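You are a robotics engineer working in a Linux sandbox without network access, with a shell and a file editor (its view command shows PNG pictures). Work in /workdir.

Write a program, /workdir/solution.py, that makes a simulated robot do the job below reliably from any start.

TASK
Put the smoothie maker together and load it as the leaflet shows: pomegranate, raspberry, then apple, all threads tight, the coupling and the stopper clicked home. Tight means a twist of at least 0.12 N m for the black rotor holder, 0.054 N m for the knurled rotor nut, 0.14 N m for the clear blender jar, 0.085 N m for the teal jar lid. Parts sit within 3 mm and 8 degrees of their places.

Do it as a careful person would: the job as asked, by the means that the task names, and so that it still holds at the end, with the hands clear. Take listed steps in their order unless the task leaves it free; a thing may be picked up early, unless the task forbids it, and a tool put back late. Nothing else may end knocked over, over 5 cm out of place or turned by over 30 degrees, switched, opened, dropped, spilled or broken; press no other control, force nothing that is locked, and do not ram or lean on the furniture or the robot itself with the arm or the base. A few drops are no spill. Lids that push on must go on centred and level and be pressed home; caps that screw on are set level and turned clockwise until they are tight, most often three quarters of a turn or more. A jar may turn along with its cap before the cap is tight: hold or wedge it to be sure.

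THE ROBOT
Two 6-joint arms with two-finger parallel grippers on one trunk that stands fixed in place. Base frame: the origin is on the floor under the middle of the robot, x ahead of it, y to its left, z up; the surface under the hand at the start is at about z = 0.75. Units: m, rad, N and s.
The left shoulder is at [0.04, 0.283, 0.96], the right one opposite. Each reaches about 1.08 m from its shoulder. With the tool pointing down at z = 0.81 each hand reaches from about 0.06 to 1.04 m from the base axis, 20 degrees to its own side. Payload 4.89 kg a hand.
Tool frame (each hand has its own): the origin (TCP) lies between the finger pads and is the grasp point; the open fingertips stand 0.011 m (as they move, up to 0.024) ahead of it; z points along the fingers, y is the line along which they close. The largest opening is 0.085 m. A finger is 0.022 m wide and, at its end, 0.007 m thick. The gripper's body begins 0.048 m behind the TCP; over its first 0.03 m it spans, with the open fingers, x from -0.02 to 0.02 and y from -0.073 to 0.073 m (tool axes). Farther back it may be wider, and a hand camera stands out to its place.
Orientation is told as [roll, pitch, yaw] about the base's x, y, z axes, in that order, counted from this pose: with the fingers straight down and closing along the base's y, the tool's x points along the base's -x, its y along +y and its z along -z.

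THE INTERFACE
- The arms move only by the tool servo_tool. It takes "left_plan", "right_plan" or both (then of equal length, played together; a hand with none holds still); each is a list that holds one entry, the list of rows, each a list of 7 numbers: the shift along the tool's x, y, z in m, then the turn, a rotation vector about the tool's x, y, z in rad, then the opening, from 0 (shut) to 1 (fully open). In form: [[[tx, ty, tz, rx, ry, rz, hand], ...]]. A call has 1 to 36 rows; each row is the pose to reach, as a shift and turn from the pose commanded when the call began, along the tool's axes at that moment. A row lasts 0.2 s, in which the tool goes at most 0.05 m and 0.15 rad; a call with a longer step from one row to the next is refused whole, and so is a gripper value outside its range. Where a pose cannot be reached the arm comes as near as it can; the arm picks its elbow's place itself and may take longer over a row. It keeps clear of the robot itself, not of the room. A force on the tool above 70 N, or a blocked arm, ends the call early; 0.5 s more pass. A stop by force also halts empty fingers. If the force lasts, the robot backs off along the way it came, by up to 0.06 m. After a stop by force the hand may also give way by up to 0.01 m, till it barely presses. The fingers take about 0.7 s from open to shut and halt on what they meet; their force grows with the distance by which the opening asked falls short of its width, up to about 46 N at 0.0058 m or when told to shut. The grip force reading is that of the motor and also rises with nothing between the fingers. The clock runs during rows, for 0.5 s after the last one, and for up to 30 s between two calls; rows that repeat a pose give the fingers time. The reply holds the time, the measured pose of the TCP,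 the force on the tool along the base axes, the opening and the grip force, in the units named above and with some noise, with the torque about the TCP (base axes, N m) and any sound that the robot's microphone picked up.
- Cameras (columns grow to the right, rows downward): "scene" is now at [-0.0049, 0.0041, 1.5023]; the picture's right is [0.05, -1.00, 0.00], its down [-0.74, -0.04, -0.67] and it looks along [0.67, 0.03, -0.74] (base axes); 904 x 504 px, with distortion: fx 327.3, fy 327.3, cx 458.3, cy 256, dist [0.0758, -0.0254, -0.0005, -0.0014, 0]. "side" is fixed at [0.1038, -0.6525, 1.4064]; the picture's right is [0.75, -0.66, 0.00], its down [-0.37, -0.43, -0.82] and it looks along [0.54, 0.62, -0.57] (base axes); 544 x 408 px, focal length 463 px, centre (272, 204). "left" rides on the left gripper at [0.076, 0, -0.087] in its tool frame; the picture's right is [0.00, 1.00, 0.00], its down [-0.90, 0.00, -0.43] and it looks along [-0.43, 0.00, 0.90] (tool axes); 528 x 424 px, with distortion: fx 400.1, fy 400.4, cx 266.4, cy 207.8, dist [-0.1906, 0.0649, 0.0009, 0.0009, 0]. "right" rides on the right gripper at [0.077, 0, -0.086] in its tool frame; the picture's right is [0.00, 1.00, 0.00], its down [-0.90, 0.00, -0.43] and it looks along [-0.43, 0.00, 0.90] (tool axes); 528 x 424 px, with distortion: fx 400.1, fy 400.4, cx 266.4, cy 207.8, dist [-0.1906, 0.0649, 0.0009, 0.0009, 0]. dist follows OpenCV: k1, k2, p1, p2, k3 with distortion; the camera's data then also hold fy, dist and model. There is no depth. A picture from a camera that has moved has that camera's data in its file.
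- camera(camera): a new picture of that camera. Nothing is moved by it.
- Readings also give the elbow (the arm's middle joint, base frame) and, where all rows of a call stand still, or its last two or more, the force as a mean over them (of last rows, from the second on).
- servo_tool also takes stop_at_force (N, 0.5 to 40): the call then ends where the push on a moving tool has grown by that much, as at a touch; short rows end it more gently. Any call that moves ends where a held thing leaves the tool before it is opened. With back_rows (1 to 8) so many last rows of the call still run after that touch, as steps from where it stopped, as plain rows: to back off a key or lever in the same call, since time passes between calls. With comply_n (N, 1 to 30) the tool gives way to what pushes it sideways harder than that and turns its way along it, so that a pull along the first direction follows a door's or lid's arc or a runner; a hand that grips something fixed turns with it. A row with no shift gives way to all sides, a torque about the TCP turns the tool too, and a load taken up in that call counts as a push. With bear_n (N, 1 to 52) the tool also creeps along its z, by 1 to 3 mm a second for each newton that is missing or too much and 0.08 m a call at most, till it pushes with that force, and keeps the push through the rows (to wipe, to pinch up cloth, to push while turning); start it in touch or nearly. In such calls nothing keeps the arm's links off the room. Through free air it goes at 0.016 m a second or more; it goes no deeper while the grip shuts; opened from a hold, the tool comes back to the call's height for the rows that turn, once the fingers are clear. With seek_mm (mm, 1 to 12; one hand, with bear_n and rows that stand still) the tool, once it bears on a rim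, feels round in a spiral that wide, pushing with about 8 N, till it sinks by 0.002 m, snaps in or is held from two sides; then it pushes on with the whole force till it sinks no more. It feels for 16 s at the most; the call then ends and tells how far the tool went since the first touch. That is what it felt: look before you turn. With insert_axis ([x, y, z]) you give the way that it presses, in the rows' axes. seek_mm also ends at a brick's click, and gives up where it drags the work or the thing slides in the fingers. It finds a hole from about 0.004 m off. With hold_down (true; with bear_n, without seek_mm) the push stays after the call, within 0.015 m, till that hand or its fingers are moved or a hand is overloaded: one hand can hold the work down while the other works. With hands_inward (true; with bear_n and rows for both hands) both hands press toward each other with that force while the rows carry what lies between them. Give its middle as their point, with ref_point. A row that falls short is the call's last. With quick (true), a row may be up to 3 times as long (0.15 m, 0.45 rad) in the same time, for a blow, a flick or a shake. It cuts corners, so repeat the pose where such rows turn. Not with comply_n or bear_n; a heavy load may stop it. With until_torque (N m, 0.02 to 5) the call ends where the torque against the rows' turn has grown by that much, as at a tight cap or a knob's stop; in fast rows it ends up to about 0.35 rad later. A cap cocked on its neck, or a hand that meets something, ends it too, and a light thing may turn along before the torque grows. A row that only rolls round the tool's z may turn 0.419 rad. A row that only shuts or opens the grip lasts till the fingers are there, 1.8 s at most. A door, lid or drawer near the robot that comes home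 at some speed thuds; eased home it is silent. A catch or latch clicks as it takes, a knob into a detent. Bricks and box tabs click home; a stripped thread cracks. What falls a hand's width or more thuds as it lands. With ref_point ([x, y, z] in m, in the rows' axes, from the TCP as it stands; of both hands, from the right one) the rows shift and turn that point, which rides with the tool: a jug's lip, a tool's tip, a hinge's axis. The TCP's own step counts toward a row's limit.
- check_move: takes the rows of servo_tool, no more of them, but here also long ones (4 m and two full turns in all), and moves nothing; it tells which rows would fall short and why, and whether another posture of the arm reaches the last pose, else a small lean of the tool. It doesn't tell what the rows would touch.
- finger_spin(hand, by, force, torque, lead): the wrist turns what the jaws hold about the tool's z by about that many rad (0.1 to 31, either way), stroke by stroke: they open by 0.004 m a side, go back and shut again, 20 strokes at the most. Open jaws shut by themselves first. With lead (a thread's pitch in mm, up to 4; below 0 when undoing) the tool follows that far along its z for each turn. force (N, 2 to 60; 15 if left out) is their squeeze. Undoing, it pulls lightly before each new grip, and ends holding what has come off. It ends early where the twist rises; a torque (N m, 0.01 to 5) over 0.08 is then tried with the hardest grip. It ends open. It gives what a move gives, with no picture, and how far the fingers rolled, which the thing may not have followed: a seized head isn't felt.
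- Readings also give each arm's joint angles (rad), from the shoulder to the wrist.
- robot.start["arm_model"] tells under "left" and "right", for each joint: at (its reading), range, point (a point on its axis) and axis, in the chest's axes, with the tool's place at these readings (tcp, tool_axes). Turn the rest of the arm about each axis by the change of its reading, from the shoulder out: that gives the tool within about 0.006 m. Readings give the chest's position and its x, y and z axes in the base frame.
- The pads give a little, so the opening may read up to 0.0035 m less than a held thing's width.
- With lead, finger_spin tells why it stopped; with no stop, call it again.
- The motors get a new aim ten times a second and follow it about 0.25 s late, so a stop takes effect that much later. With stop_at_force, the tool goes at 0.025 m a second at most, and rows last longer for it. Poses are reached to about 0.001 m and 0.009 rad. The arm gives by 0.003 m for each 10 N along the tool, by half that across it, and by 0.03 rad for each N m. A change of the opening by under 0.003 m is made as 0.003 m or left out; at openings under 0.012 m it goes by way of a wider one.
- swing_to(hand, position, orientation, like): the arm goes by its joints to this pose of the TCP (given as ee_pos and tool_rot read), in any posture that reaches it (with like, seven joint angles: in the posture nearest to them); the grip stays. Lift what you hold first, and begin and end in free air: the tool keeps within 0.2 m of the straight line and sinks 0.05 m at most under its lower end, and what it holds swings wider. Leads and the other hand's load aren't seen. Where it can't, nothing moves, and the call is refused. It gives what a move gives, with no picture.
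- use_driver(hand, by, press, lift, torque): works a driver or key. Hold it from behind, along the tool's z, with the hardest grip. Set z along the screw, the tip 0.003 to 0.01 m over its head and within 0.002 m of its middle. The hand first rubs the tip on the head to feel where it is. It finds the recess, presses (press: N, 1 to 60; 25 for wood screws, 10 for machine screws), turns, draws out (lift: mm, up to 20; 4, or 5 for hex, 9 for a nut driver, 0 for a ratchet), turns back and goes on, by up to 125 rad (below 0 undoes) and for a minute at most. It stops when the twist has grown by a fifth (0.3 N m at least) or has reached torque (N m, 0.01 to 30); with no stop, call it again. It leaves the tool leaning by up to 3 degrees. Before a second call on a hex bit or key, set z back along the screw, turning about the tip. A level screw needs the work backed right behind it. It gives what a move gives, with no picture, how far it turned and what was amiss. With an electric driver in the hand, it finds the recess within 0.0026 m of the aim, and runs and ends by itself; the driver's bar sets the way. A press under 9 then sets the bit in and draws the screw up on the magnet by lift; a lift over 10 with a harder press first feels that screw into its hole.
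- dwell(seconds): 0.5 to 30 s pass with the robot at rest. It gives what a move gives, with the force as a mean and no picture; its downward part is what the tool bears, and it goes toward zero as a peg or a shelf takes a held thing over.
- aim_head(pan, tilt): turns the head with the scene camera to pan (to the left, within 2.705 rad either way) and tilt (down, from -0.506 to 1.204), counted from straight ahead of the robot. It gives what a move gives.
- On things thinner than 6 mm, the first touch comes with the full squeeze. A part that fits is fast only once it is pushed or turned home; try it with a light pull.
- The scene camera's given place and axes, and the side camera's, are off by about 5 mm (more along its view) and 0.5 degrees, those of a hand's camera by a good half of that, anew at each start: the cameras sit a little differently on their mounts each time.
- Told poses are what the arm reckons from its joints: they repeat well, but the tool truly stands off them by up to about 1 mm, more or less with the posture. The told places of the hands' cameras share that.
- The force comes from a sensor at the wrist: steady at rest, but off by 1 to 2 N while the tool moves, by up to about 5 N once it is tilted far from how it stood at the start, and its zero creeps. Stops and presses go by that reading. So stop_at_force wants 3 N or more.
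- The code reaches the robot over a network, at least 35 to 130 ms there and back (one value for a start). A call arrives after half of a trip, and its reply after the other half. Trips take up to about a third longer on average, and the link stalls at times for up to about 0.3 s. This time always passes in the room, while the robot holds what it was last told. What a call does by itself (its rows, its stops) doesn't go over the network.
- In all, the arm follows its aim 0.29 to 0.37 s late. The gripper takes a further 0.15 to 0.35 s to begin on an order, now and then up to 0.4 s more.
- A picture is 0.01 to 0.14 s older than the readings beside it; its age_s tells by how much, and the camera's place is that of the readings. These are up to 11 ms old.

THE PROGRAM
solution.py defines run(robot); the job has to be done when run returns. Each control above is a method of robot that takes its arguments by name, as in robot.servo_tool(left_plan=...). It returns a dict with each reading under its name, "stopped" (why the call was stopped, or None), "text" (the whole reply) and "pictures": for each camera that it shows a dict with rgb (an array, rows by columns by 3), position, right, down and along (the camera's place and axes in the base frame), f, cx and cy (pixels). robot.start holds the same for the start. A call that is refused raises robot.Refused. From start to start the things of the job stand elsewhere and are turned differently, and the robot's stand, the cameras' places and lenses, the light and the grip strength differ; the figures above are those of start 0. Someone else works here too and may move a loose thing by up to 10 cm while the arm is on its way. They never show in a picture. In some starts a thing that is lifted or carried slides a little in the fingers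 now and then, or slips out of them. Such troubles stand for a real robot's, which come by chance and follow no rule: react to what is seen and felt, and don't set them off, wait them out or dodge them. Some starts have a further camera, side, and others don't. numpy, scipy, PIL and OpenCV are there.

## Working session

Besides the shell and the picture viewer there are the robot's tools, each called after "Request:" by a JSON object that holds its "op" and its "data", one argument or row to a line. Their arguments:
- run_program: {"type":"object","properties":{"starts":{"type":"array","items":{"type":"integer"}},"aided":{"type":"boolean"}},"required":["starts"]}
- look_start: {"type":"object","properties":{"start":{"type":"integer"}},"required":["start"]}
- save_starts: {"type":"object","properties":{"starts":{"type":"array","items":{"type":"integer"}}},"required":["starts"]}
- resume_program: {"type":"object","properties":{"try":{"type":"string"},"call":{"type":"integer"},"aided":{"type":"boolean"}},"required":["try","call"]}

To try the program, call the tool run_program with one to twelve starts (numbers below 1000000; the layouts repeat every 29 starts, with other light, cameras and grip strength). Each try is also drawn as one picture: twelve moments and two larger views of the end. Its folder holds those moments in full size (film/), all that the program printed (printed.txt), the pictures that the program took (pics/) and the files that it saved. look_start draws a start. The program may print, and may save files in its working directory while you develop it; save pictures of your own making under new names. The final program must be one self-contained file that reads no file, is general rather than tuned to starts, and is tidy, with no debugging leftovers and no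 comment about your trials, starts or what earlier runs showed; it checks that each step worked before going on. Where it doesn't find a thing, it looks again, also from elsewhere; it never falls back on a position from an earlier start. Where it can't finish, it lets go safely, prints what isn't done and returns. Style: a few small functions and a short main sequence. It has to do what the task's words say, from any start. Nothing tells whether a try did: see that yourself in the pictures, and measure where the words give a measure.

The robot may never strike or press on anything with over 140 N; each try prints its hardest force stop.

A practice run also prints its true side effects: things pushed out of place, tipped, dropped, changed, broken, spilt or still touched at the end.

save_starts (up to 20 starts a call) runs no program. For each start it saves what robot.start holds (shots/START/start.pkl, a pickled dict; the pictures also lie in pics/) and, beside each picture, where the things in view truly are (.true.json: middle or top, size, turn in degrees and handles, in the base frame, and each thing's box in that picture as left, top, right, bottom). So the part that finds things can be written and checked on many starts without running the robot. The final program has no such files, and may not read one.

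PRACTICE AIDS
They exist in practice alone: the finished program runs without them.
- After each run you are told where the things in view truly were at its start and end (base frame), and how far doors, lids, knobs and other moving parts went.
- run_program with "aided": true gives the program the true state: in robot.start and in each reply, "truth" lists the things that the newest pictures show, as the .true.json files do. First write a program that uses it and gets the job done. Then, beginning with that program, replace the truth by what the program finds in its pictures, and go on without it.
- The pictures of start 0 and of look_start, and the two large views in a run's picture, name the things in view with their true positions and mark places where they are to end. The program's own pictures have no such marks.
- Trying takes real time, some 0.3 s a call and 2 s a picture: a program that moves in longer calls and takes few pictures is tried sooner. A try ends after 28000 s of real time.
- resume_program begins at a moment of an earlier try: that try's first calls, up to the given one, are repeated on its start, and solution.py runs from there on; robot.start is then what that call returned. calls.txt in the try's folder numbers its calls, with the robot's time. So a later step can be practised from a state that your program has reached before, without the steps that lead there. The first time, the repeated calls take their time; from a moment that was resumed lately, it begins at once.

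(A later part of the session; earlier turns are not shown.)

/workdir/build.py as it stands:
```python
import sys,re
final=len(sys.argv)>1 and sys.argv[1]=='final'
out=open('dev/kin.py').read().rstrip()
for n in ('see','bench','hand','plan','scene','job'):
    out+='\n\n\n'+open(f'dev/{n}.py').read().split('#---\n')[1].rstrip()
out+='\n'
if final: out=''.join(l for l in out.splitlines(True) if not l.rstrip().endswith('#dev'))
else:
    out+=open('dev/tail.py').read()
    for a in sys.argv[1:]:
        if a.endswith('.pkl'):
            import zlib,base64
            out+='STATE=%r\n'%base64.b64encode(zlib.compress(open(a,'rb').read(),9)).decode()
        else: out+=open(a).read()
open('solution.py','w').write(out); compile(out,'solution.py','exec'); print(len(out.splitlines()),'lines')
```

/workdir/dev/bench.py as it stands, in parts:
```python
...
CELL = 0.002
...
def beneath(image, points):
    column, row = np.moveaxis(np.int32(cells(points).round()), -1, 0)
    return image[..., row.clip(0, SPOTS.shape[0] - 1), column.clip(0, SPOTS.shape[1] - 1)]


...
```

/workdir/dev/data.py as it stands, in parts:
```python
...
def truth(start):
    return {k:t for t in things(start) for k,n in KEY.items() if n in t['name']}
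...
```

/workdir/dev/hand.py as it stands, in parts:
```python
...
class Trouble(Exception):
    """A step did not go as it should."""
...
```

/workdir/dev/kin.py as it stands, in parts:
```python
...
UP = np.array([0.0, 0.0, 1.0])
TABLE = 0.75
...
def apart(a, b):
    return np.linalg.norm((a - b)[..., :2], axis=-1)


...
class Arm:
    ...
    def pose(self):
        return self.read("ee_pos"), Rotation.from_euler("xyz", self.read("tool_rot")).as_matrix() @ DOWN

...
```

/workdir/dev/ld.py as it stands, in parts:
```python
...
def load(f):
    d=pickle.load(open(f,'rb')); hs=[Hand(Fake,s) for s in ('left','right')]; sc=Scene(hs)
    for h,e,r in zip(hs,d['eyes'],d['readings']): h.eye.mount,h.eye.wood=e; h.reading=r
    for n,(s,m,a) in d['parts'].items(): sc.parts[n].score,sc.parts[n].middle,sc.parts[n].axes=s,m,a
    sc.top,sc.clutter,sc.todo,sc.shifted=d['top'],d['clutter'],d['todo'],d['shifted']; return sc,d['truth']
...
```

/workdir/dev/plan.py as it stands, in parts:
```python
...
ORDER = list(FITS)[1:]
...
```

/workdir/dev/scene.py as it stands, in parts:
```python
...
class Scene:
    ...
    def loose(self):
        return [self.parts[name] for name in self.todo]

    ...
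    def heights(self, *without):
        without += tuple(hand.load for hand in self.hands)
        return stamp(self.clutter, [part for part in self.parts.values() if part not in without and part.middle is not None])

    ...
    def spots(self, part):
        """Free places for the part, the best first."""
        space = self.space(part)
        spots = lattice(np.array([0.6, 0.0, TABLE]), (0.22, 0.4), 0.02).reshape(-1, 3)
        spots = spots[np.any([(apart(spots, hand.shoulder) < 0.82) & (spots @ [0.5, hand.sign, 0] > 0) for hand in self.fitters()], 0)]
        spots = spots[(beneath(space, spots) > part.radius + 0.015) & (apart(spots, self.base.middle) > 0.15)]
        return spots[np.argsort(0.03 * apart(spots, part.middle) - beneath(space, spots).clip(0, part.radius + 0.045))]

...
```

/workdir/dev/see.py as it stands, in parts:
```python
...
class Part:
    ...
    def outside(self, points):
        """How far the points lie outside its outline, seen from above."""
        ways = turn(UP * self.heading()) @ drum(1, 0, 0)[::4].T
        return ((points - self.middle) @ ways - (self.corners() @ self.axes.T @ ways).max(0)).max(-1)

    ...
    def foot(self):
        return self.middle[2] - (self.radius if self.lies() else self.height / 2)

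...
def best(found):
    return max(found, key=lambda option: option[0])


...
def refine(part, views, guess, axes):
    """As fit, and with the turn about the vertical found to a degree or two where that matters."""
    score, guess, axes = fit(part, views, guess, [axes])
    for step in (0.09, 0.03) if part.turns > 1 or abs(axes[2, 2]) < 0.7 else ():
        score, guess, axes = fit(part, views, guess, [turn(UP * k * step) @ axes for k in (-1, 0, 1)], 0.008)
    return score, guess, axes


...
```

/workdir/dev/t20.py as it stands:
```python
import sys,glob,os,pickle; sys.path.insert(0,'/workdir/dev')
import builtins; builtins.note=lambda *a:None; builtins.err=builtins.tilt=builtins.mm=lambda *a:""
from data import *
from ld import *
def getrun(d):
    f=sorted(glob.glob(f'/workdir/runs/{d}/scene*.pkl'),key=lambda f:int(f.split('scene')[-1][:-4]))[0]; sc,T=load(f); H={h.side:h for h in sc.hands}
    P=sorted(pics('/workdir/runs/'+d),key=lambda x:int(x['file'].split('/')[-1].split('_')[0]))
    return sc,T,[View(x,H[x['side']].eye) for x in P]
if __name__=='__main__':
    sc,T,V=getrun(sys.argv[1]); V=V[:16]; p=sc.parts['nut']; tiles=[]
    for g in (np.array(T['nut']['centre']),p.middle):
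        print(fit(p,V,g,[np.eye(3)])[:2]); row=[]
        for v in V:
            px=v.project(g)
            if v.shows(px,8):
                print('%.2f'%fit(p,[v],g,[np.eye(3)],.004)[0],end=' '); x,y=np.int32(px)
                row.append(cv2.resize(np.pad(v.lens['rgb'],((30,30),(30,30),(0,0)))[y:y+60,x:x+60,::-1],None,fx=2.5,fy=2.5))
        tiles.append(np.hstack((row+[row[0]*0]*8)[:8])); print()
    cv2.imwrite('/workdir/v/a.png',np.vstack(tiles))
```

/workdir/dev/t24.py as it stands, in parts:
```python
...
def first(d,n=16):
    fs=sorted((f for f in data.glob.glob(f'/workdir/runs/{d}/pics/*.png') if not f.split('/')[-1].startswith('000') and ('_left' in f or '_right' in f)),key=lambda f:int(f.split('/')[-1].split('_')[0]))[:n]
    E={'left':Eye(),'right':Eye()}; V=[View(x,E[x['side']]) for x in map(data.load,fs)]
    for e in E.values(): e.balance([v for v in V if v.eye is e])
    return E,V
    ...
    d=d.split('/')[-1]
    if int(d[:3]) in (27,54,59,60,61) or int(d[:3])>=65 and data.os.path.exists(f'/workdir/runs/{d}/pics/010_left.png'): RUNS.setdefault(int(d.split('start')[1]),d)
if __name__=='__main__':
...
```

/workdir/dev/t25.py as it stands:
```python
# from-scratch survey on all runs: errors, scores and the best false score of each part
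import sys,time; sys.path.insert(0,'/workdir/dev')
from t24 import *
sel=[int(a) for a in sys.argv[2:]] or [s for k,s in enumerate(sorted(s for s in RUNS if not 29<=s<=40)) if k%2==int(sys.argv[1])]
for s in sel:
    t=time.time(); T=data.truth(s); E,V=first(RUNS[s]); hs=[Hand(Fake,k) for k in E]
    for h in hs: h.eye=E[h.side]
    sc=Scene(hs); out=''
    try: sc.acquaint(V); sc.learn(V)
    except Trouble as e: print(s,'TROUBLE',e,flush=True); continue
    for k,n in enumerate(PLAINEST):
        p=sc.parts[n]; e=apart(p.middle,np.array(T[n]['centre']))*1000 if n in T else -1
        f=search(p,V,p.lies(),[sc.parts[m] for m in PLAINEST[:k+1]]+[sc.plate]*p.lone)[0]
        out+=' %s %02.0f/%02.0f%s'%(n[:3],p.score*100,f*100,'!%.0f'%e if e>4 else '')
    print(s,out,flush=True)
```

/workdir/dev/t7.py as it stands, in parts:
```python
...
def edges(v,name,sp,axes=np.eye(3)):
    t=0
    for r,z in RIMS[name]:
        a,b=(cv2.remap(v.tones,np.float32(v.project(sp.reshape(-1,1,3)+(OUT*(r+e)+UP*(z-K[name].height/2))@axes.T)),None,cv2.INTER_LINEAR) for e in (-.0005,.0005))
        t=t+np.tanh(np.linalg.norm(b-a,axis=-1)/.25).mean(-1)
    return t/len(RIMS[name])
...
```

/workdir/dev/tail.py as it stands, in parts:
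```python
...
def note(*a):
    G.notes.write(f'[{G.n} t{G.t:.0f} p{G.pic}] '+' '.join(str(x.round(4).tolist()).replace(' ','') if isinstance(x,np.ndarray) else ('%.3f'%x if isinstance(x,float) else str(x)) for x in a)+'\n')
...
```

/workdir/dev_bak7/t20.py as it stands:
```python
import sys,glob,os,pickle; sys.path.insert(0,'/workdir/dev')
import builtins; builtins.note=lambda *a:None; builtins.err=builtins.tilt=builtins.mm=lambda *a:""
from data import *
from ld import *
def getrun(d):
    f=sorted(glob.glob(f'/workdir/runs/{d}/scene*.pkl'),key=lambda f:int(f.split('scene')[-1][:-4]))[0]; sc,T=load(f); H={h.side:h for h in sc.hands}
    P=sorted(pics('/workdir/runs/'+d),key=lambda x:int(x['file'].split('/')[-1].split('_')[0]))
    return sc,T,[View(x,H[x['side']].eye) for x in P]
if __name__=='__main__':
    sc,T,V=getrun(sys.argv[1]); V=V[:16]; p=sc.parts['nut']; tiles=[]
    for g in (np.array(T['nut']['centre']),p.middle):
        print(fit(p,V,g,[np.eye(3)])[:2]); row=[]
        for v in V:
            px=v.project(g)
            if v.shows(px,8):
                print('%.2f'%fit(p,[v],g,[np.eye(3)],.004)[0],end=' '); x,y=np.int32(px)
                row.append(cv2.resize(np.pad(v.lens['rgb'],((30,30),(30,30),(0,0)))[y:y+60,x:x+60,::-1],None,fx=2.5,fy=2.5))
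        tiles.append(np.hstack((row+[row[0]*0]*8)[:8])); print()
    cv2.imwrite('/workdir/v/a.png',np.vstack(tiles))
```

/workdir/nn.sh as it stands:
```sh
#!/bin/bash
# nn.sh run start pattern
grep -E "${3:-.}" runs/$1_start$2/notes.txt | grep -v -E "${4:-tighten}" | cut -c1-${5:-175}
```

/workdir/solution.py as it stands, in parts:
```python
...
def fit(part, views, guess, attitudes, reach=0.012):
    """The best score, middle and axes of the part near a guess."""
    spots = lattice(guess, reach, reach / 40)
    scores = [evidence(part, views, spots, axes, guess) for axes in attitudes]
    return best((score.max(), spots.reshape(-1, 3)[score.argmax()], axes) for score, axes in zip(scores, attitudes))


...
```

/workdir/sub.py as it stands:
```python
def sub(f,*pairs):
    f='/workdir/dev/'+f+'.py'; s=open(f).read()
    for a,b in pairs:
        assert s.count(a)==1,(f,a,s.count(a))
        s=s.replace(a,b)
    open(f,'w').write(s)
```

```bash
cd /workdir; kill -- -$(cat /tmp/bash_jobs.1000/ee8b4f4bc96a/pid); ps aux | grep "dev/t25" | grep -v grep | wc -l; sort -n /tmp/p0.txt /tmp/p1.txt
```

```text
2
1  bas 70/45 cou 55/04 lid 65/23 ras 66/19 pom 59/14 app 58/16 rin 43/06 hol 54/14 sto 59/27 jar 50/17 nut 48/26 rot 35/17
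2  bas 71/42 cou 60/05 lid 68/20 ras 67/17 pom 52/15 app 57/16 rin 43/07 hol 56/14 sto 60/26 jar 51/24 nut 49/28 rot 39/18
3  bas 71/38 cou 64/04 lid 65/20 ras 60/13 pom 60/15 app 53/13 rin 44/07 hol 49/16 sto 61/24 jar 53/19 nut 52/24 rot 34/17
4  bas 72/41 cou 63/04 lid 68/18 ras 65/19 pom 58/15 app 50/14 rin 40/05 hol 52/19 sto 59/25 jar 44/18 nut 48/29 rot 37/19
5  bas 67/43 cou 60/04 lid 64/20 ras 66/17 pom 61/14 app 52/14 rin 43/07 hol 48/16 sto 59/22 jar 40/22 nut 49/28 rot 35/18
6  bas 70/42 cou 51/05 lid 66/20 ras 68/27 pom 49/14 app 60/09 rin 40/06 hol 59/16 sto 58/24 jar 51/17 nut 49/29 rot 37/19
7  bas 68/41 cou 61/05 lid 67/21 ras 62/14 pom 58/16 app 51/13 rin 39/07 hol 56/16 sto 58/24 jar 53/18 nut 50/28 rot 31/20
8  bas 68/36 cou 54/04 lid 68/21 ras 58/12 pom 55/12 app 57/45 rin 44/08 hol 56/15 sto 60/24 jar 40/16 nut 53/26 rot 36/17
9  bas 68/46 cou 60/09 lid 61/21 ras 65/19 pom 58/13 app 53/12 rin 44/08 hol 54/13 sto 58/27 jar 51/22 nut 48/29 rot 39/18
10  bas 68/41 cou 61/04 lid 65/18 ras 58/27 pom 61/12 app 50/11 rin 46/07 hol 60/11 sto 58/25 jar 43/24 nut 48/25 rot 35/19
11  bas 65/39 cou 57/15 lid 59/19 ras 66/18 pom 56/12 app 50/15 rin 45/05 hol 53/14 sto 58/26 jar 50/18 nut 51/27 rot 35/17
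12  bas 66/43 cou 59/04 lid 61/18 ras 64/22 pom 58/12 app 52/11 rin 46/07 hol 54/16 sto 59/26 jar 43/16 nut 52/27 rot 36/18
13  bas 66/41 cou 61/04 lid 62/20 ras 63/21 pom 62/11 app 48/12 rin 45/07 hol 50/12 sto 58/27 jar 55/25 nut 48/26 rot 38/20
14  bas 65/42 cou 61/04 lid 66/13 ras 64/26 pom 51/12 app 51/27 rin 44/07 hol 51/17 sto 55/19 jar 42/08 nut 48/27 rot 33/15
15  bas 67/42 cou 60/05 lid 60/17 ras 63/20 pom 63/13 app 54/12 rin 47/07 hol 50/15 sto 59/24 jar 39/25 nut 53/26 rot 39/18
16  bas 68/44 cou 58/04 lid 55/17 ras 66/20 pom 55/15 app 57/08 rin 40/07 hol 56/18 sto 59/22 jar 35/20 nut 51/25 rot 34/19
17  bas 70/43 cou 60/04 lid 68/20 ras 69/36 pom 48/15 app 52/14 rin 42/07 hol 49/16 sto 55/26 jar 53/27 nut 54/31 rot 39/19
18  bas 70/40 cou 60/07 lid 44/18 ras 58/22 pom 57/12 app 55/10 rin 44/06 hol 51/17 sto 57/24 jar 44/22 nut 49/29 rot 36/19
19  bas 70/37 cou 63/04 lid 61/19 ras 64/26 pom 50/12 app 54/07 rin 45/07 hol 59/17 sto 57/25 jar 37/17 nut 53/27 rot 38/18
20  bas 57/40 cou 61/16 lid 66/19 ras 68/21 pom 54/12 app 49/17 rin 41/05 hol 45/14 sto 58/27 jar 56/17 nut 51/26 rot 35/18
21  bas 67/43 cou 61/04 lid 66/16 ras 64/23 pom 63/14 app 50/15 rin 46/07 hol 48/15 sto 48/25 jar 46/26 nut 48/27 rot 32/18
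22  bas 69/35 cou 60/04 lid 64/23 ras 64/12 pom 63/15 app 57/14 rin 41/06 hol 60/16 sto 60/23 jar 51/24 nut 53/31 rot 44/18
```

```bash
cd /workdir; export OMP_NUM_THREADS=1; for i in $(seq 110); do [ $(ps aux | grep "dev/t25" | grep -v grep | wc -l) = 0 ] && break; sleep 5; done; sort -n /tmp/p0.txt /tmp/p1.txt | awk '$1>22'
```

```text
23  bas 71/38 cou 64/04 lid 64/19 ras 58/30 pom 43/15 app 52/15 rin 42/06 hol 54/16 sto 61/25 jar 39/17 nut 48/29 rot 38/18
24  bas 70/39 cou 53/05 lid 67/20 ras 68/27 pom 55/16 app 54/12 rin 45/06 hol 49/16 sto 59/28 jar 49/21 nut 51/25 rot 37/20
25  bas 68/42 cou 60/06 lid 62/19 ras 65/16 pom 58/12 app 48/13 rin 37/07 hol 50/14 sto 58/28 jar 47/21 nut 43/29 rot 35/19
27  bas 69/36 cou 61/04 lid 64/20 ras 69/14 pom 59/14 app 54/16 rin 40/07 hol 57/16 sto 57/24 jar 45/16 nut 54/29 rot 34/19
28  bas 70/41 cou 59/04 lid 66/20 ras 65/18 pom 58/14 app 54/14 rin 43/07 hol 58/14 sto 60/27 jar 52/16 nut 49/27 rot 42/18
100  bas 63/41 cou 63/04 lid 61/22 ras 63/19 pom 62/12 app 48/13 rin 44/07 hol 51/11 sto 57/26 jar 55/25 nut 47/27 rot 37/19
101  bas 64/43 cou 60/05 lid 66/12 ras 64/24 pom 52/12 app 51/09 rin 43/07 hol 51/17 sto 57/19 jar 42/08 nut 48/27 rot 33/15
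102  bas 67/42 cou 62/04 lid 59/18 ras 62/22 pom 63/14 app 54/14 rin 43/07 hol 54/15 sto 57/24 jar 40/25 nut 53/28 rot 38/19
103  bas 67/42 cou 59/04 lid 54/19 ras 66/19 pom 52/14 app 56/09 rin 41/06 hol 57/17 sto 59/23 jar 45/21 nut 51/27 rot 36/18
104  bas 70/42 cou 63/05 lid 68/21 ras 70/36 pom 49/15 app 51/16 rin 41/07 hol 51/15 sto 55/26 jar 54/25 nut 53/29 rot 36/18
105  bas 70/40 cou 61/07 lid 48/17 ras 58/21 pom 57/11 app 56/11 rin 44/06 hol 51/14 sto 57/25 jar 45/22 nut 49/28 rot 38/19
106  bas 71/37 cou 63/04 lid 64/20 ras 64/24 pom 51/13 app 55/08 rin 46/06 hol 60/14 sto 57/26 jar 41/16 nut 55/29 rot 41/18
107  bas 52/40 cou 58/19 lid 66/17 ras 68/19 pom 54/12 app 45/16 rin 40/06 hol 41/15 sto 57/25 jar 51/17 nut 44/21 rot 22/16
108  bas 68/43 cou 59/04 lid 66/17 ras 63/21 pom 63/15 app 52/15 rin 46/07 hol 53/15 sto 49/25 jar 47/26 nut 51/28 rot 36/19
109  bas 66/34 cou 60/05 lid 64/22 ras 64/13 pom 63/13 app 55/13 rin 40/05 hol 58/15 sto 56/23 jar 51/16 nut 50/30 rot 38/17
110  bas 70/40 cou 64/04 lid 64/19 ras 60/30 pom 47/15 app 51/14 rin 42/05 hol 57/15 sto 61/24 jar 42/18 nut 46/29 rot 37/18
111  bas 69/40 cou 51/05 lid 65/18 ras 67/23 pom 49/12 app 48/10 rin 44/06 hol 50/15 sto 59/27 jar 48/17 nut 49/27 rot 40/18
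```

```bash
cd /workdir; export OMP_NUM_THREADS=1; (python3 dev/t25.py 0 203 204 205 206 207 208 209 210 211 212 213 214 > /tmp/p0.txt 2>&1 &); sed -i 's/^def locate(sc,part,view): \(.*\)$/def locate(sc,part,view): \1; return True/; s/^def examine(sc,part,view): \(.*\)$/def examine(sc,part,view): \1; return True/' dev/sim.py; (timeout 1500 python3 dev/sim.py b 7 > /tmp/p1.txt 2>&1 &); python3 build.py
```

```text
1391 lines
```

Request:
{"op": "run_program", "data": {
  "starts": [107,111,102,103],
  "aided": true
}}

```text
start 107: the program ran to its end; ended at 2038 s after 1108 calls; force stops 0; side effects: none; picture: runs/067_start107/film.png
truly, at the start (base frame, m): white motor base middle [0.507, 0.021, 0.788], turned -174.0 degrees; pink sealing ring middle [0.708, 0.132, 0.768], turned -108.0 degrees; steel rotor middle [0.794, 0.104, 0.771], turned -108.0 degrees; frozen pomegranate puck middle [0.627, -0.214, 0.77], turned -129.0 degrees; frozen raspberry puck middle [0.867, -0.197, 0.763], turned 81.0 degrees; frozen apple puck middle [0.63, -0.379, 0.763], turned -124.0 degrees; orange drive coupling middle [0.571, 0.121, 0.757], turned -123.0 degrees; black rotor holder middle [0.584, -0.12, 0.777], turned -114.0 degrees; knurled rotor nut middle [0.856, -0.041, 0.756], turned 127.0 degrees; clear blender jar middle [0.722, -0.019, 0.779], turned -107.0 degrees; teal jar lid middle [0.833, -0.121, 0.76], turned -89.0 degrees; white stopper middle [0.756, -0.132, 0.759], turned -43.0 degrees; long white plate middle [0.699, -0.25, 0.753], turned -103.0 degrees; red bottle cap middle [0.63, -0.445, 0.758], turned -90.0 degrees; pink bottle cap middle [0.695, -0.445, 0.758], turned -90.0 degrees; small drying board middle [0.749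, 0.119, 0.76], turned -108.0 degrees
truly, at the end (base frame, m): white motor base middle [0.506, 0.024, 0.788], turned -172.0 degrees; pink sealing ring middle [0.506, 0.023, 0.843], turned -123.0 degrees; frozen pomegranate puck middle [0.507, 0.022, 0.89], turned 76.0 degrees; frozen raspberry puck middle [0.509, 0.022, 0.916], turned -70.0 degrees; frozen apple puck middle [0.507, 0.021, 0.942], turned -9.0 degrees; orange drive coupling middle [0.506, 0.024, 0.823], turned -80.0 degrees; black rotor holder middle [0.506, 0.024, 0.844], turned 146.0 degrees; knurled rotor nut middle [0.506, 0.024, 0.871], turned -158.0 degrees; clear blender jar middle [0.506, 0.024, 0.906], turned -10.0 degrees; teal jar lid middle [0.506, 0.024, 0.97], turned -96.0 degrees; white stopper middle [0.506, 0.024, 0.983], turned 34.0 degrees
Trouble: the left hand was stopped: stopped in row 4 (left hand): the held thing left the tool; the commanded pose is now the measured one
Trouble: the left hand was stopped: stopped in row 1 (left hand): the held thing left the tool; the commanded pose is now the measured one
Trouble: the right hand was stopped: stopped in row 3 (right hand): the held thing left the tool; the commanded pose is now the measured one
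Trouble: the pomegranate has slid in the fingers
The smoothie maker is put together and loaded.

start 111: the program ran to its end; ended at 1255 s after 693 calls; force stops 0; side effects: none; picture: runs/067_start111/film.png
truly, at the start (base frame, m): white motor base middle [0.82, -0.009, 0.788], turned -95.0 degrees; pink sealing ring middle [0.767, 0.221, 0.768], turned -103.0 degrees; steel rotor middle [0.855, 0.2, 0.771], turned -103.0 degrees; frozen pomegranate puck middle [0.592, -0.106, 0.763], turned -113.0 degrees; frozen raspberry puck middle [0.848, 0.11, 0.763], turned -88.0 degrees; frozen apple puck middle [0.649, -0.021, 0.763], turned -99.0 degrees; orange drive coupling middle [0.969, 0.231, 0.757], turned 153.0 degrees; black rotor holder middle [0.967, 0.297, 0.777], turned -14.0 degrees; knurled rotor nut middle [0.723, -0.005, 0.756], turned -29.0 degrees; clear blender jar middle [0.635, 0.233, 0.779], turned 95.0 degrees; teal jar lid middle [0.653, 0.089, 0.76], turned 169.0 degrees; white stopper middle [0.713, -0.063, 0.759], turned -90.0 degrees; red bottle cap middle [0.68, -0.295, 0.758], turned -90.0 degrees; pink bottle cap middle [0.745, -0.295, 0.758], turned -90.0 degrees; long white plate middle [0.8, -0.13, 0.753], turned -90.0 degrees; pomegranate shot bottle middle [0.82, -0.295, 0.79], turned -90.0 degrees
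truly, at the end (base frame, m): white motor base middle [0.805, 0.021, 0.788], turned -95.0 degrees; pink sealing ring middle [0.598, 0.423, 0.762], turned 29.0 degrees; steel rotor middle [0.854, 0.201, 0.771], turned -103.0 degrees; frozen pomegranate puck middle [0.592, -0.106, 0.763], turned -113.0 degrees; frozen raspberry puck middle [0.848, 0.11, 0.763], turned -88.0 degrees; frozen apple puck middle [0.649, -0.021, 0.763], turned -99.0 degrees; orange drive coupling middle [0.805, 0.021, 0.823], turned -152.0 degrees; black rotor holder middle [0.805, 0.021, 0.844], turned -145.0 degrees; knurled rotor nut middle [0.579, 0.02, 0.756], turned -44.0 degrees; clear blender jar middle [0.639, 0.24, 0.811], turned -40.0 degrees; teal jar lid middle [0.653, 0.089, 0.76], turned 169.0 degrees; white stopper middle [0.713, -0.063, 0.759], turned -90.0 degrees
Trouble: the left hand was stopped: stopped in row 1 (left hand): the held thing left the tool; the commanded pose is now the measured one
Trouble: the ring is not in the grip
Trouble: the ring is not in the grip
Trouble: the ring is not in the grip
Trouble: the ring is not in the grip
Trouble: the ring is not in the grip
Not done: ring, rotor, nut, jar, pomegranate, raspberry, apple, lid, stopper

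start 102: the program ran to its end; ended at 1491 s after 852 calls; force stops 0; side effects: none; picture: runs/067_start102/film.png
truly, at the start (base frame, m): white motor base middle [0.791, -0.043, 0.788], turned 95.0 degrees; pink sealing ring middle [0.89, 0.206, 0.768], turned -121.0 degrees; steel rotor middle [0.968, 0.159, 0.771], turned -121.0 degrees; frozen pomegranate puck middle [0.85, -0.161, 0.77], turned -147.0 degrees; frozen raspberry puck middle [0.799, -0.274, 0.763], turned -97.0 degrees; frozen apple puck middle [0.676, -0.069, 0.763], turned -165.0 degrees; orange drive coupling middle [0.584, 0.093, 0.757], turned 15.0 degrees; black rotor holder middle [0.688, 0.173, 0.777], turned -175.0 degrees; knurled rotor nut middle [0.905, -0.088, 0.756], turned -73.0 degrees; clear blender jar middle [0.897, 0.032, 0.779], turned 170.0 degrees; teal jar lid middle [0.556, -0.014, 0.76], turned 130.0 degrees; white stopper middle [0.715, 0.273, 0.759], turned -173.0 degrees; red bottle cap middle [0.68, -0.345, 0.758], turned -90.0 degrees; small drying board middle [0.927, 0.184, 0.76], turned -121.0 degrees; pink bottle cap middle [0.68, -0.415, 0.758], turned -90.0 degrees; pink bottle cap middle [0.745, -0.345, 0.758], turned -90.0 degrees
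truly, at the end (base frame, m): white motor base middle [0.792, -0.042, 0.788], turned 94.0 degrees; pink sealing ring middle [0.792, -0.042, 0.843], turned -122.0 degrees; steel rotor middle [0.792, -0.041, 0.859], turned -55.0 degrees; frozen pomegranate puck middle [0.795, -0.041, 0.89], turned -65.0 degrees; frozen raspberry puck middle [0.792, -0.043, 0.916], turned -23.0 degrees; frozen apple puck middle [0.794, -0.041, 0.942], turned -34.0 degrees; orange drive coupling middle [0.792, -0.042, 0.823], turned 54.0 degrees; black rotor holder middle [0.792, -0.042, 0.844], turned 53.0 degrees; knurled rotor nut middle [0.792, -0.042, 0.871], turned -25.0 degrees; clear blender jar middle [0.792, -0.042, 0.906], turned 41.0 degrees; teal jar lid middle [0.792, -0.042, 0.97], turned 94.0 degrees; white stopper middle [0.792, -0.042, 0.983], turned -140.0 degrees
The smoothie maker is put together and loaded.

start 103: the program ran to its end; ended at 1654 s after 925 calls; force stops 0; side effects: none; picture: runs/067_start103/film.png
truly, at the start (base frame, m): white motor base middle [0.775, 0.048, 0.788], turned 176.0 degrees; pink sealing ring middle [0.762, 0.312, 0.768], turned -88.0 degrees; steel rotor middle [0.853, 0.316, 0.771], turned -88.0 degrees; frozen pomegranate puck middle [0.767, -0.159, 0.763], turned 141.0 degrees; frozen raspberry puck middle [0.88, 0.042, 0.763], turned -29.0 degrees; frozen apple puck middle [0.833, -0.067, 0.77], turned 89.0 degrees; orange drive coupling middle [0.592, 0.073, 0.757], turned 66.0 degrees; black rotor holder middle [0.891, 0.185, 0.777], turned -179.0 degrees; knurled rotor nut middle [0.652, 0.193, 0.756], turned 171.0 degrees; clear blender jar middle [0.621, 0.357, 0.779], turned -57.0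 degrees; teal jar lid middle [0.966, 0.319, 0.76], turned -4.0 degrees; white stopper middle [0.667, 0.084, 0.759], turned 35.0 degrees; small drying board middle [0.805, 0.314, 0.76], turned -88.0 degrees; red bottle cap middle [0.68, -0.245, 0.758], turned -90.0 degrees; pink bottle cap middle [0.68, -0.315, 0.758], turned -90.0 degrees; pink bottle cap middle [0.745, -0.245, 0.758], turned -90.0 degrees
truly, at the end (base frame, m): white motor base middle [0.774, 0.047, 0.788], turned 176.0 degrees; pink sealing ring middle [0.774, 0.047, 0.843], turned -2.0 degrees; steel rotor middle [0.774, 0.047, 0.859], turned -8.0 degrees; frozen pomegranate puck middle [0.771, 0.047, 0.889], turned -170.0 degrees; frozen raspberry puck middle [0.776, 0.047, 0.915], turned 33.0 degrees; frozen apple puck middle [0.776, 0.047, 0.941], turned 171.0 degrees; orange drive coupling middle [0.774, 0.047, 0.823], turned 121.0 degrees; black rotor holder middle [0.774, 0.047, 0.844], turned 87.0 degrees; knurled rotor nut middle [0.774, 0.047, 0.871], turned -138.0 degrees; clear blender jar middle [0.774, 0.047, 0.906], turned -150.0 degrees; teal jar lid middle [0.774, 0.047, 0.97], turned -63.0 degrees; white stopper middle [0.774, 0.047, 0.983], turned 151.0 degrees
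Trouble: the left hand was stopped: stopped in row 9 (left hand): the held thing left the tool; the commanded pose is now the measured one
The smoothie maker is put together and loaded.
```

```bash
cd /workdir; cat /tmp/p0.txt; cut -c1-200 /tmp/p1.txt; ./nn.sh 067 111 "." "again|survey|hover|locate|bear|tight|loose" 190 | tail -42; grep -h -i "rotor" runs/067_start107/notes.txt | grep -v "again\|survey" | cut -c1-170
```

```text
Traceback (most recent call last):
  File "/workdir/dev/t25.py", line 6, in <module>
    t=time.time(); T=data.truth(s); E,V=first(RUNS[s]); hs=[Hand(Fake,k) for k in E]
                                              ~~~~^^^
KeyError: 203
0 8s ring:l30/4 roto:l0/4 jar:l37/4 ..........[base S [ 0.8  -0.03]] .
1 11s base:r0/4 coup:l10/4 ring:l30/4 roto:l0/4 appl:r0/4 jar:r36/4 .........[base S [ 0.81 -0.03]] ..
10 12s ring:l30/4 pome:r0/4 jar:l10/4 jar:r36/4 ....[base S [ 0.69 -0.09]] .......
11 11s coup:l10/4 ring:l30/4 roto:l0/4 pome:r0/4 jar:r40/3 ....[base S [ 0.72 -0.12]] .......
12 11s ring:l30/4 roto:l0/4 appl:r10/3 jar:l29/4 jar:r36/4 .........[base S [ 0.8  -0.09]] ..
14 13s ring:l30/4 roto:l0/4 nut:l45/4 rasp:r0/4 appl:r0/3 lid:l0/4 jar:r10/4 .[base S [ 0.85 -0.12]] ..........
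16 13s ring:l30/4 pome:r0/4 rasp:l0/4 appl:r0/4 lid:l10/4 jar:l36/4 .........[base S [0.77 0.05]] ..
19 30s hold:l0/4 ring:l30/4 roto:l0/4 nut:r10/3 appl:r0/4 jar:l37/4 [base S [ 0.8  -0.05]] ...........
2 32s base:r0/4 ring:l30/4 roto:l0/4 rasp:r0/4 appl:l0/4 jar:l36/4 ....[base S [ 0.82 -0.04]] .......
20 27s ring:l30/4 pome:r0/4 jar:r36/4 .......[base S [0.51 0.03]] ....
21 13s hold:l36/4 ring:l30/4 pome:r0/4 stop:r10/4 jar:l36/4 ......[base S [0.71 0.11]] .....
23 13s base:r0/4 ring:l30/4 rasp:r19/4 jar:l30/4 jar:l36/4 .........[base S [ 0.79 -0.01]] ..
24 15s base:r0/4 coup:l10/3 hold:l10/4 ring:l30/4 roto:l0/4 nut:l10/3 rasp:l0/4 jar:l36/4 ...[base S [ 0.8  -0.02]] ........
26 9s ring:l30/4 roto:l10/4 jar:l40/4 ........[base S [ 0.73 -0.08]] ...
28 13s base:r0/4 ring:l30/4 roto:l0/4 appl:r0/4 lid:l0/4 jar:r36/4 ....[base S [ 0.82 -0.06]] .......
3 9s ring:l30/4 appl:r0/4 jar:r36/3 ......[base S [ 0.77 -0. ]] .....
4 12s base:l0/4 ring:l30/4 pome:r0/4 rasp:r0/4 stop:l0/3 jar:r46/3 .........[base S [0.82 0.06]] ..
5 9s base:r0/4 ring:l30/4 roto:l0/4 nut:r10/4 pome:r0/4 rasp:r0/4 jar:l36/4 .[base S [ 0.91 -0.03]] .FAIL the right hand finds no way ['aim', 'travel']
6 14s coup:l10/4 ring:l30/4 rasp:r0/4 appl:r0/4 stop:r10/4 jar:l36/4 ....[base S [0.78 0.02]] .......
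7 12s hold:l10/4 ring:l30/4 roto:l28/4 rasp:r19/4 jar:l36/4 .......[base S [0.71 0.11]] ....
8 14s coup:l19/4 ring:l30/4 roto:l19/4 pome:r0/4 rasp:r0/4 jar:l40/4 ..[base S [ 0.6  -0.17]] .........
9 17s ring:l30/4 pome:r0/4 rasp:r0/4 appl:l0/4 jar:l21/3 jar:l40/4 ..[base S [ 0.71 -0.02]] .........
[118 t249 p32] gripped holder 0.0588 [0.4,0.4,0.4]
[124 t256 p34] held 0.0 holder true [-0.1,-0.1,0.2] tilt 0 w 0.0588
[125 t258 p34] put holder [0.2,0.2,0.4]
[139 t281 p36] gripped ring 0.0036 [1.2,-0.0,1.7]
[145 t288 p38] held 1.4 ring true [2.5,-1.2,-1.7] tilt 7 w 0.0036
[146 t291 p38] put ring [-0.6,-0.1,-3.8]
[160 t315 p40] gripped nut 0.0207 [-0.0,-0.1,-0.1]
[166 t320 p42] held 0.0 nut true [0.7,0.2,0.2] tilt 0 w 0.0207
[167 t323 p42] put nut [0.1,-0.0,-0.3]
[181 t349 p44] gripped jar 0.0588 [0.6,-0.0,0.3]
[187 t360 p46] held 0.0 jar true [-0.3,-0.1,-0.5] tilt 0 w 0.0588
[188 t362 p46] put jar [-0.3,0.1,-0.4]
[190 t365 p46] DONE None
[202 t386 p48] gripped coupling 0.0165 [0.3,0.2,0.6]
[210 t395 p51] held 1.0 coupling true [-0.5,0.4,0.4] tilt 1 w 0.0165
[221 t407 p51] set coupling left foot 0.0747 [0.2,-0.2] [0.9,-0.6,-2.1] -0.003
[223 t413 p51]   seek 2.500 foot 0.0661 [0.8,-0.1]  or is held from two sides; th
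[238 t438 p51] probe coupling 0.0002 0.0000 [-13.5,6.5,48.0] 
[240 t440 p51] DONE coupling
[252 t460 p53] gripped holder 0.0588 [0.4,-0.2,-0.4]
[260 t468 p56] held 0.0 holder true [0.4,0.2,-0.4] tilt 0 w 0.0588
[267 t478 p56] set holder left foot 0.0693 [-0.6,0.5] [-0.4,-0.1,0.3] -0.013
[289 t514 p56] probe holder -0.0001 -0.0001 [-1.1,0.4,6.2] 
[290 t515 p56] DONE holder
[301 t535 p58] gripped ring 0.0059 [0.0,0.1,-0.2]
[305 t539 p59] >> ['heard: thud', 'stopped in row 1 (left hand): the held thing left the tool; the commanded pose is now the measured one']
[305 t539 p59] TROUBLE the left hand was stopped: stopped in row 1 (left hand): the held thing left the tool; the commanded pose is now the measured one ['assemble', 'go_on', 'set_on', 'aim'
[362 t628 p81] sought ring 0.37 False [0.5837,0.4185,0.7685] e[-0.3,-0.5,6.5] 0
[381 t677 p85] gripped ring 0.0 [0.2,1.0,-1.7]
[381 t677 p85] TROUBLE the ring is not in the grip ['assemble', 'prepare', 'make_room', 'take']
[437 t770 p107] sought ring 0.35 False [0.5883,0.42,0.7685] e[0.3,0.0,6.5] 0
[457 t820 p111] gripped ring 0.0 [-0.4,0.5,-1.9]
[457 t820 p111] TROUBLE the ring is not in the grip ['assemble', 'prepare', 'make_room', 'take']
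[513 t911 p133] sought ring 0.34 False [0.5901,0.4206,0.7685] e[0.1,-0.4,6.5] 0
[533 t960 p137] gripped ring 0.0 [-0.1,1.1,-2.4]
[533 t960 p137] TROUBLE the ring is not in the grip ['assemble', 'prepare', 'make_room', 'take']
[589 t1051 p159] sought ring 0.34 False [0.5932,0.4212,0.7685] e[0.2,0.2,6.5] 0
[609 t1099 p163] gripped ring 0.0 [0.3,1.0,-1.8]
[609 t1099 p163] TROUBLE the ring is not in the grip ['assemble', 'prepare', 'make_room', 'take']
[665 t1190 p185] sought ring 0.34 False [0.5957,0.4221,0.7685] e[0.7,0.1,6.5] 0
[685 t1238 p189] gripped ring 0.0 [0.1,0.1,-1.8]
[685 t1238 p189] TROUBLE the ring is not in the grip ['assemble', 'prepare', 'make_room', 'take']
[447 t864 p98] locate rotor was 0.23 near 0.48 far 0.48 e[-1.2,-1.9,0.0] moved [-1.0,-0.4,0.0]
[451 t872 p99] hover rotor left m 4 tilt 0.000 score 0.41 [-0.6,0.3,0.0] e[-1.8,-1.6,0.0]
[454 t878 p99] gripped rotor 0.0261 [0.9,-0.2,-0.3]
[462 t887 p102] held 0.0 rotor true [0.4,-0.2,-0.3] tilt 0 w 0.0261
[468 t895 p102] set rotor left foot 0.1207 [0.2,-0.2] [-0.2,0.5,1.1] 0.003
[477 t912 p103] check rotor 0.41 [-0.9,1.2,0.0] e[-0.0,-1.6,0.0] 0
[477 t912 p103] DONE rotor
```

```bash
cd /workdir; python3 - <<'EOF'
import glob,cv2,numpy as np
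fs=sorted((f for f in glob.glob('runs/067_start111/pics/*.png') if '/000' not in f),key=lambda f:int(f.split('/')[-1].split('_')[0]))
print(fs[81:86]); cv2.imwrite('v/a.png',np.hstack([cv2.imread(f) for f in (fs[82],fs[84])]))
EOF
```

```text
['runs/067_start111/pics/406_left.png', 'runs/067_start111/pics/411_left.png', 'runs/067_start111/pics/416_left.png', 'runs/067_start111/pics/420_left.png', 'runs/067_start111/pics/435_left.png']
```

View /workdir/v/a.png

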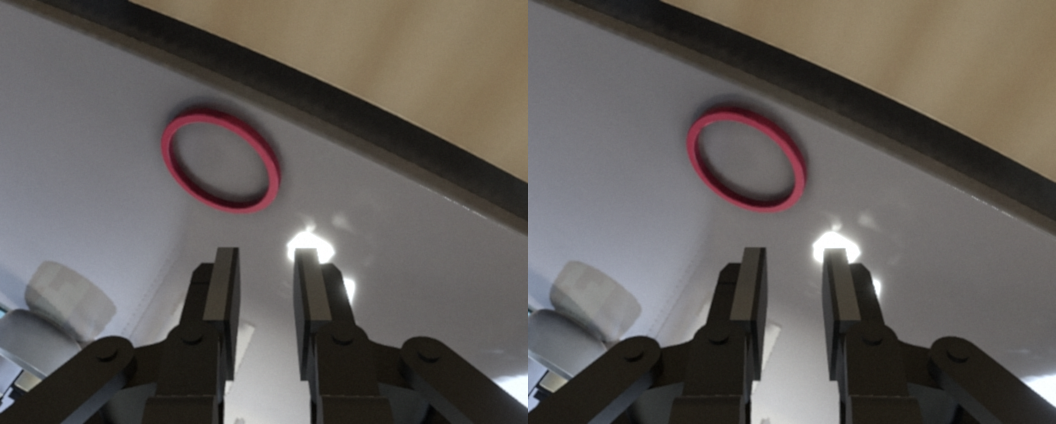

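```bash
cd /workdir; export OMP_NUM_THREADS=1; ls runs/066_start203/pics | head -12 | tr '\n' ' '; sed -i "s#int(d\[:3\])>=65 and data.os.path.exists(f'/workdir/runs/{d}/pics/010_left.png')#int(d[:3])>=65#" dev/t24.py; (python3 dev/t25.py 0 203 204 205 206 207 208 209 210 211 212 213 214 > /tmp/p0.txt 2>&1 &)
cat > dev/t26.py <<'EOF'
import sys,time; sys.path.insert(0,'/workdir/dev')
from t20 import *
def height(p,V,g):
    zs=np.arange(-.012,.0121,.002); s=[fit(p,V,g+UP*z,[p.axes],.008)[0] for z in zs]; return zs[np.argmax(s)]*1000
for d in sys.argv[1:]:
    sc,T,V=getrun(d); T=truth(int(d.split('start')[1])); t=time.time()
    print(d,' '.join('%s %.0f'%(n[:3],height(sc.parts[n],V[:16],np.array(T[n]['centre']))) for n in ORDER),'%.0fs'%(time.time()-t),flush=True)
sc,T,V=getrun('067_start111'); sc2,T=load('/workdir/runs/067_start111/scene381.pkl')
for h,h2 in zip(sc.hands,sc2.hands): h.eye.mount=h2.eye.mount
print(height(sc.parts['ring'],V[59:81],np.array([0.584,0.419,0.762])))
EOF
python3 dev/t26.py 061_start13 061_start15 061_start16 061_start17 061_start18 061_start19 061_start21 061_start22 067_start107 067_start111
```

```text
000_left.json 000_left.png 000_right.json 000_right.png 000_scene.json 000_scene.png 000_side.json 000_side.png 008_left.json 008_left.png 011_left.json 011_left.png 061_start13 cou -4 hol -2 rin 2 rot 0 nut 2 jar 0 pom -4 ras -2 app 2 lid 0 sto 2 4s
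061_start15 cou 0 hol 6 rin -2 rot 0 nut 2 jar 0 pom -4 ras -4 app 4 lid 2 sto 0 4s
061_start16 cou -2 hol -2 rin 0 rot 0 nut 2 jar -2 pom -4 ras -2 app 0 lid 0 sto 0 4s
061_start17 cou 2 hol 6 rin 0 rot -2 nut 2 jar 0 pom -4 ras -2 app 2 lid 2 sto -4 4s
061_start18 cou -2 hol -2 rin 0 rot 0 nut 2 jar 0 pom -2 ras -2 app 2 lid 12 sto 0 4s
061_start19 cou 0 hol -2 rin 2 rot 0 nut 2 jar 2 pom -4 ras -4 app 0 lid 2 sto 0 4s
061_start21 cou 0 hol 2 rin 0 rot 2 nut -2 jar 0 pom -4 ras 0 app 2 lid 2 sto 0 4s
061_start22 cou -2 hol -4 rin 0 rot -2 nut 0 jar 0 pom -6 ras -4 app 0 lid 0 sto 0 4s
067_start107 cou 0 hol 10 rin 0 rot -2 nut 0 jar 0 pom -6 ras -4 app 2 lid 0 sto 0 4s
067_start111 cou -2 hol -2 rin 0 rot -2 nut 4 jar 0 pom -6 ras -2 app 2 lid 2 sto 0 4s
0.0
```

```bash
cd /workdir; cat /tmp/p0.txt; python3 - <<'EOF'
import cv2,numpy as np,glob
ims=[]
for s in range(29):
    f=glob.glob(f'shots/{s}/pics/*scene.png')[0]; im=cv2.resize(cv2.imread(f)[100:420,100:600],(250,160),interpolation=cv2.INTER_AREA); cv2.putText(im,str(s),(3,14),0,.5,(0,255,255)); ims.append(im)
ims.append(ims[0]*0); cv2.imwrite('v/a.png',np.vstack([np.hstack(ims[i:i+5]) for i in range(0,30,5)]))
EOF
```

```text
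203  bas 70/41 cou 59/10 lid 67/21 ras 59/25 pom 54/11 app 53/21 rin 44/07 hol 49/12 sto 61/24 jar 51/25 nut 48/26 rot 38/20
```

View /workdir/v/a.png

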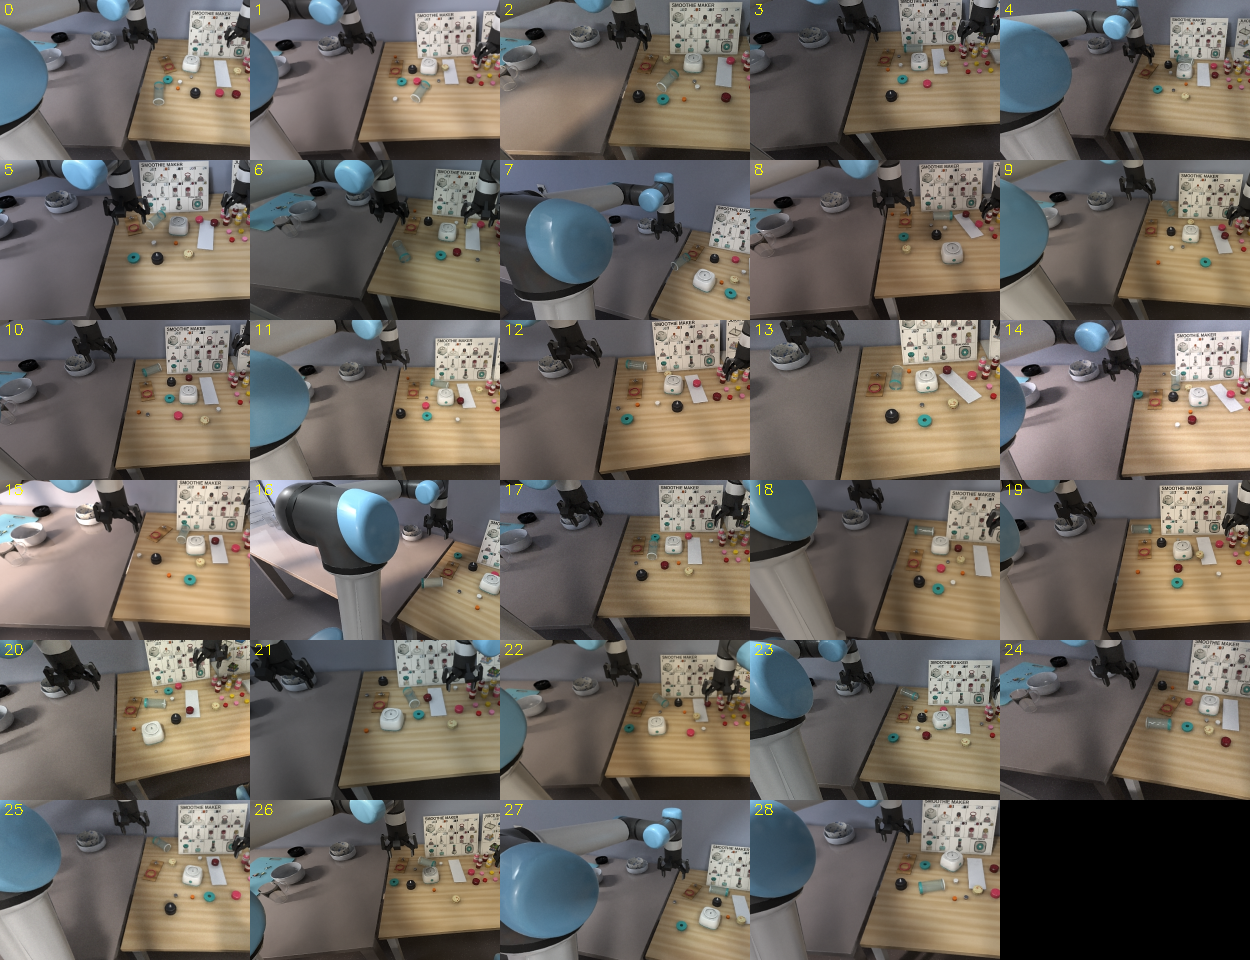

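```bash
cd /workdir; cat > /tmp/e3.py <<'EOF'
import sys; sys.path.insert(0,'/workdir')
from sub import sub
sub('plan',('''    return part.name == "ring" and part.foot() > TABLE + 0.012''','''    return part.name == "ring" and np.isclose(part.foot(), TABLE + part.floors[0])'''))
sub('scene',
('''        for part in self.loose():
            if part.middle is not None and (self.plate.outside(part.middle) < 0 or part.foot() < TABLE + 0.012):
                part.middle = part.middle + UP * (TABLE + self.plate.height * (self.plate.outside(part.middle) < 0) - part.foot())
''','''        for part in self.loose():
            if part.middle is not None and not self.strayed(part):
                floor = max(under.height * (under.outside(part.middle) < 0) for under in (self.plate, self.board))
                if self.board.outside(part.middle) > 0 or part.foot() < TABLE + 0.012:
                    part.middle = part.middle + UP * (TABLE + floor - part.foot())
'''),
('''    def seated(self, part):''','''    def strayed(self, part):
        return self.top is not None and not beneath(self.top, part.middle)

    def seated(self, part):'''),
('''        self.base, self.plate = self.parts["base"], self.parts["plate"]''','''        self.base, self.plate, self.board = (self.parts[name] for name in ("base", "plate", "board"))'''),
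('''        ring, rotor, board = (self.parts[name] for name in ("ring", "rotor", "board"))
''','''        ring, rotor, board = self.parts["ring"], self.parts["rotor"], self.board
'''),
('''            part.score = part.score or score
''','''            if self.strayed(part):
                lifts = np.arange(0.001, 0.03, 0.002) + TABLE - part.foot()
                part.middle = best(fit(part, views, part.middle + UP * lift, [part.axes]) for lift in lifts)[1]
                note("strayed", part.middle, err(part, part.middle))  #dev
            part.score = part.score or score
'''),
('''np.append(part.middle[:2], heights[0]), attitudes, 0.03)[1:])
''','''part.middle + UP * (heights[0] - height), attitudes, 0.03)[1:])
'''),
('''        standing, lying = (refine(part''','''        height = TABLE + part.middle[2] - part.foot()
        standing, lying = (refine(part'''),
('''        """Free places for the part, the best first."""
        space = self.space(part)
''','''        """Free places for the part, the best first: roomy, near, and well away from the table's edges."""
        space, inland = self.space(part), ndimage.distance_transform_edt(self.top) * CELL
'''),
('''        return spots[np.argsort(0.03 * apart(spots, part.middle) - beneath(space, spots).clip(0, part.radius + 0.045))]''',
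'''        merit = beneath(space, spots).clip(0, part.radius + 0.045) + 0.15 * beneath(inland, spots).clip(0, 0.25)
        return spots[np.argsort(0.03 * apart(spots, part.middle) - merit)]'''))
sub('job',
('''    if np.linalg.norm(hand.pose()[0] - plan.p) > 0.0045:
''','''    was_fallen, part.fallen = part.fallen, True
    if np.linalg.norm(hand.pose()[0] - plan.p) > 0.0045:
'''),
('''        raise Trouble(f"the {part.name} is not in the grip")
''','''        raise Trouble(f"the {part.name} is not in the grip")
    part.fallen = was_fallen
'''))
EOF
python3 /tmp/e3.py; grep -n "fallen" dev/*.py | grep -v "^dev/[tx][0-9]" | cut -c1-170
```

```text
dev/job.py:79:    if part.name in FACES and (part.fallen or part.lies()):
dev/job.py:94:    was_fallen, part.fallen = part.fallen, True
dev/job.py:104:    part.fallen = was_fallen
dev/job.py:364:            hand.load.middle, hand.load.fallen, hand.load = hand.carried().middle, True, None
dev/job.py:389:        part.fallen = True
dev/job.py:400:        part.middle, part.fallen = None, True
dev/scene.py:80:            found = (0,) if part.middle is None or part.fallen else refine(part, views, part.middle, part.axes)
dev/scene.py:128:        """Finds how a fallen part has come to rest, if this close picture shows it. Which end of a lying one is its top stays open."""
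dev/scene.py:139:        part.fallen = False
dev/see.py:50:        self.score, self.middle, self.axes, self.fallen = 0.0, None, np.eye(3), False
dev/sim.py:25:def examine(sc,part,view): part.fallen=part.lies(); return True
dev/sim.py:49:                    u=rng.uniform(); victim.fallen=True
```

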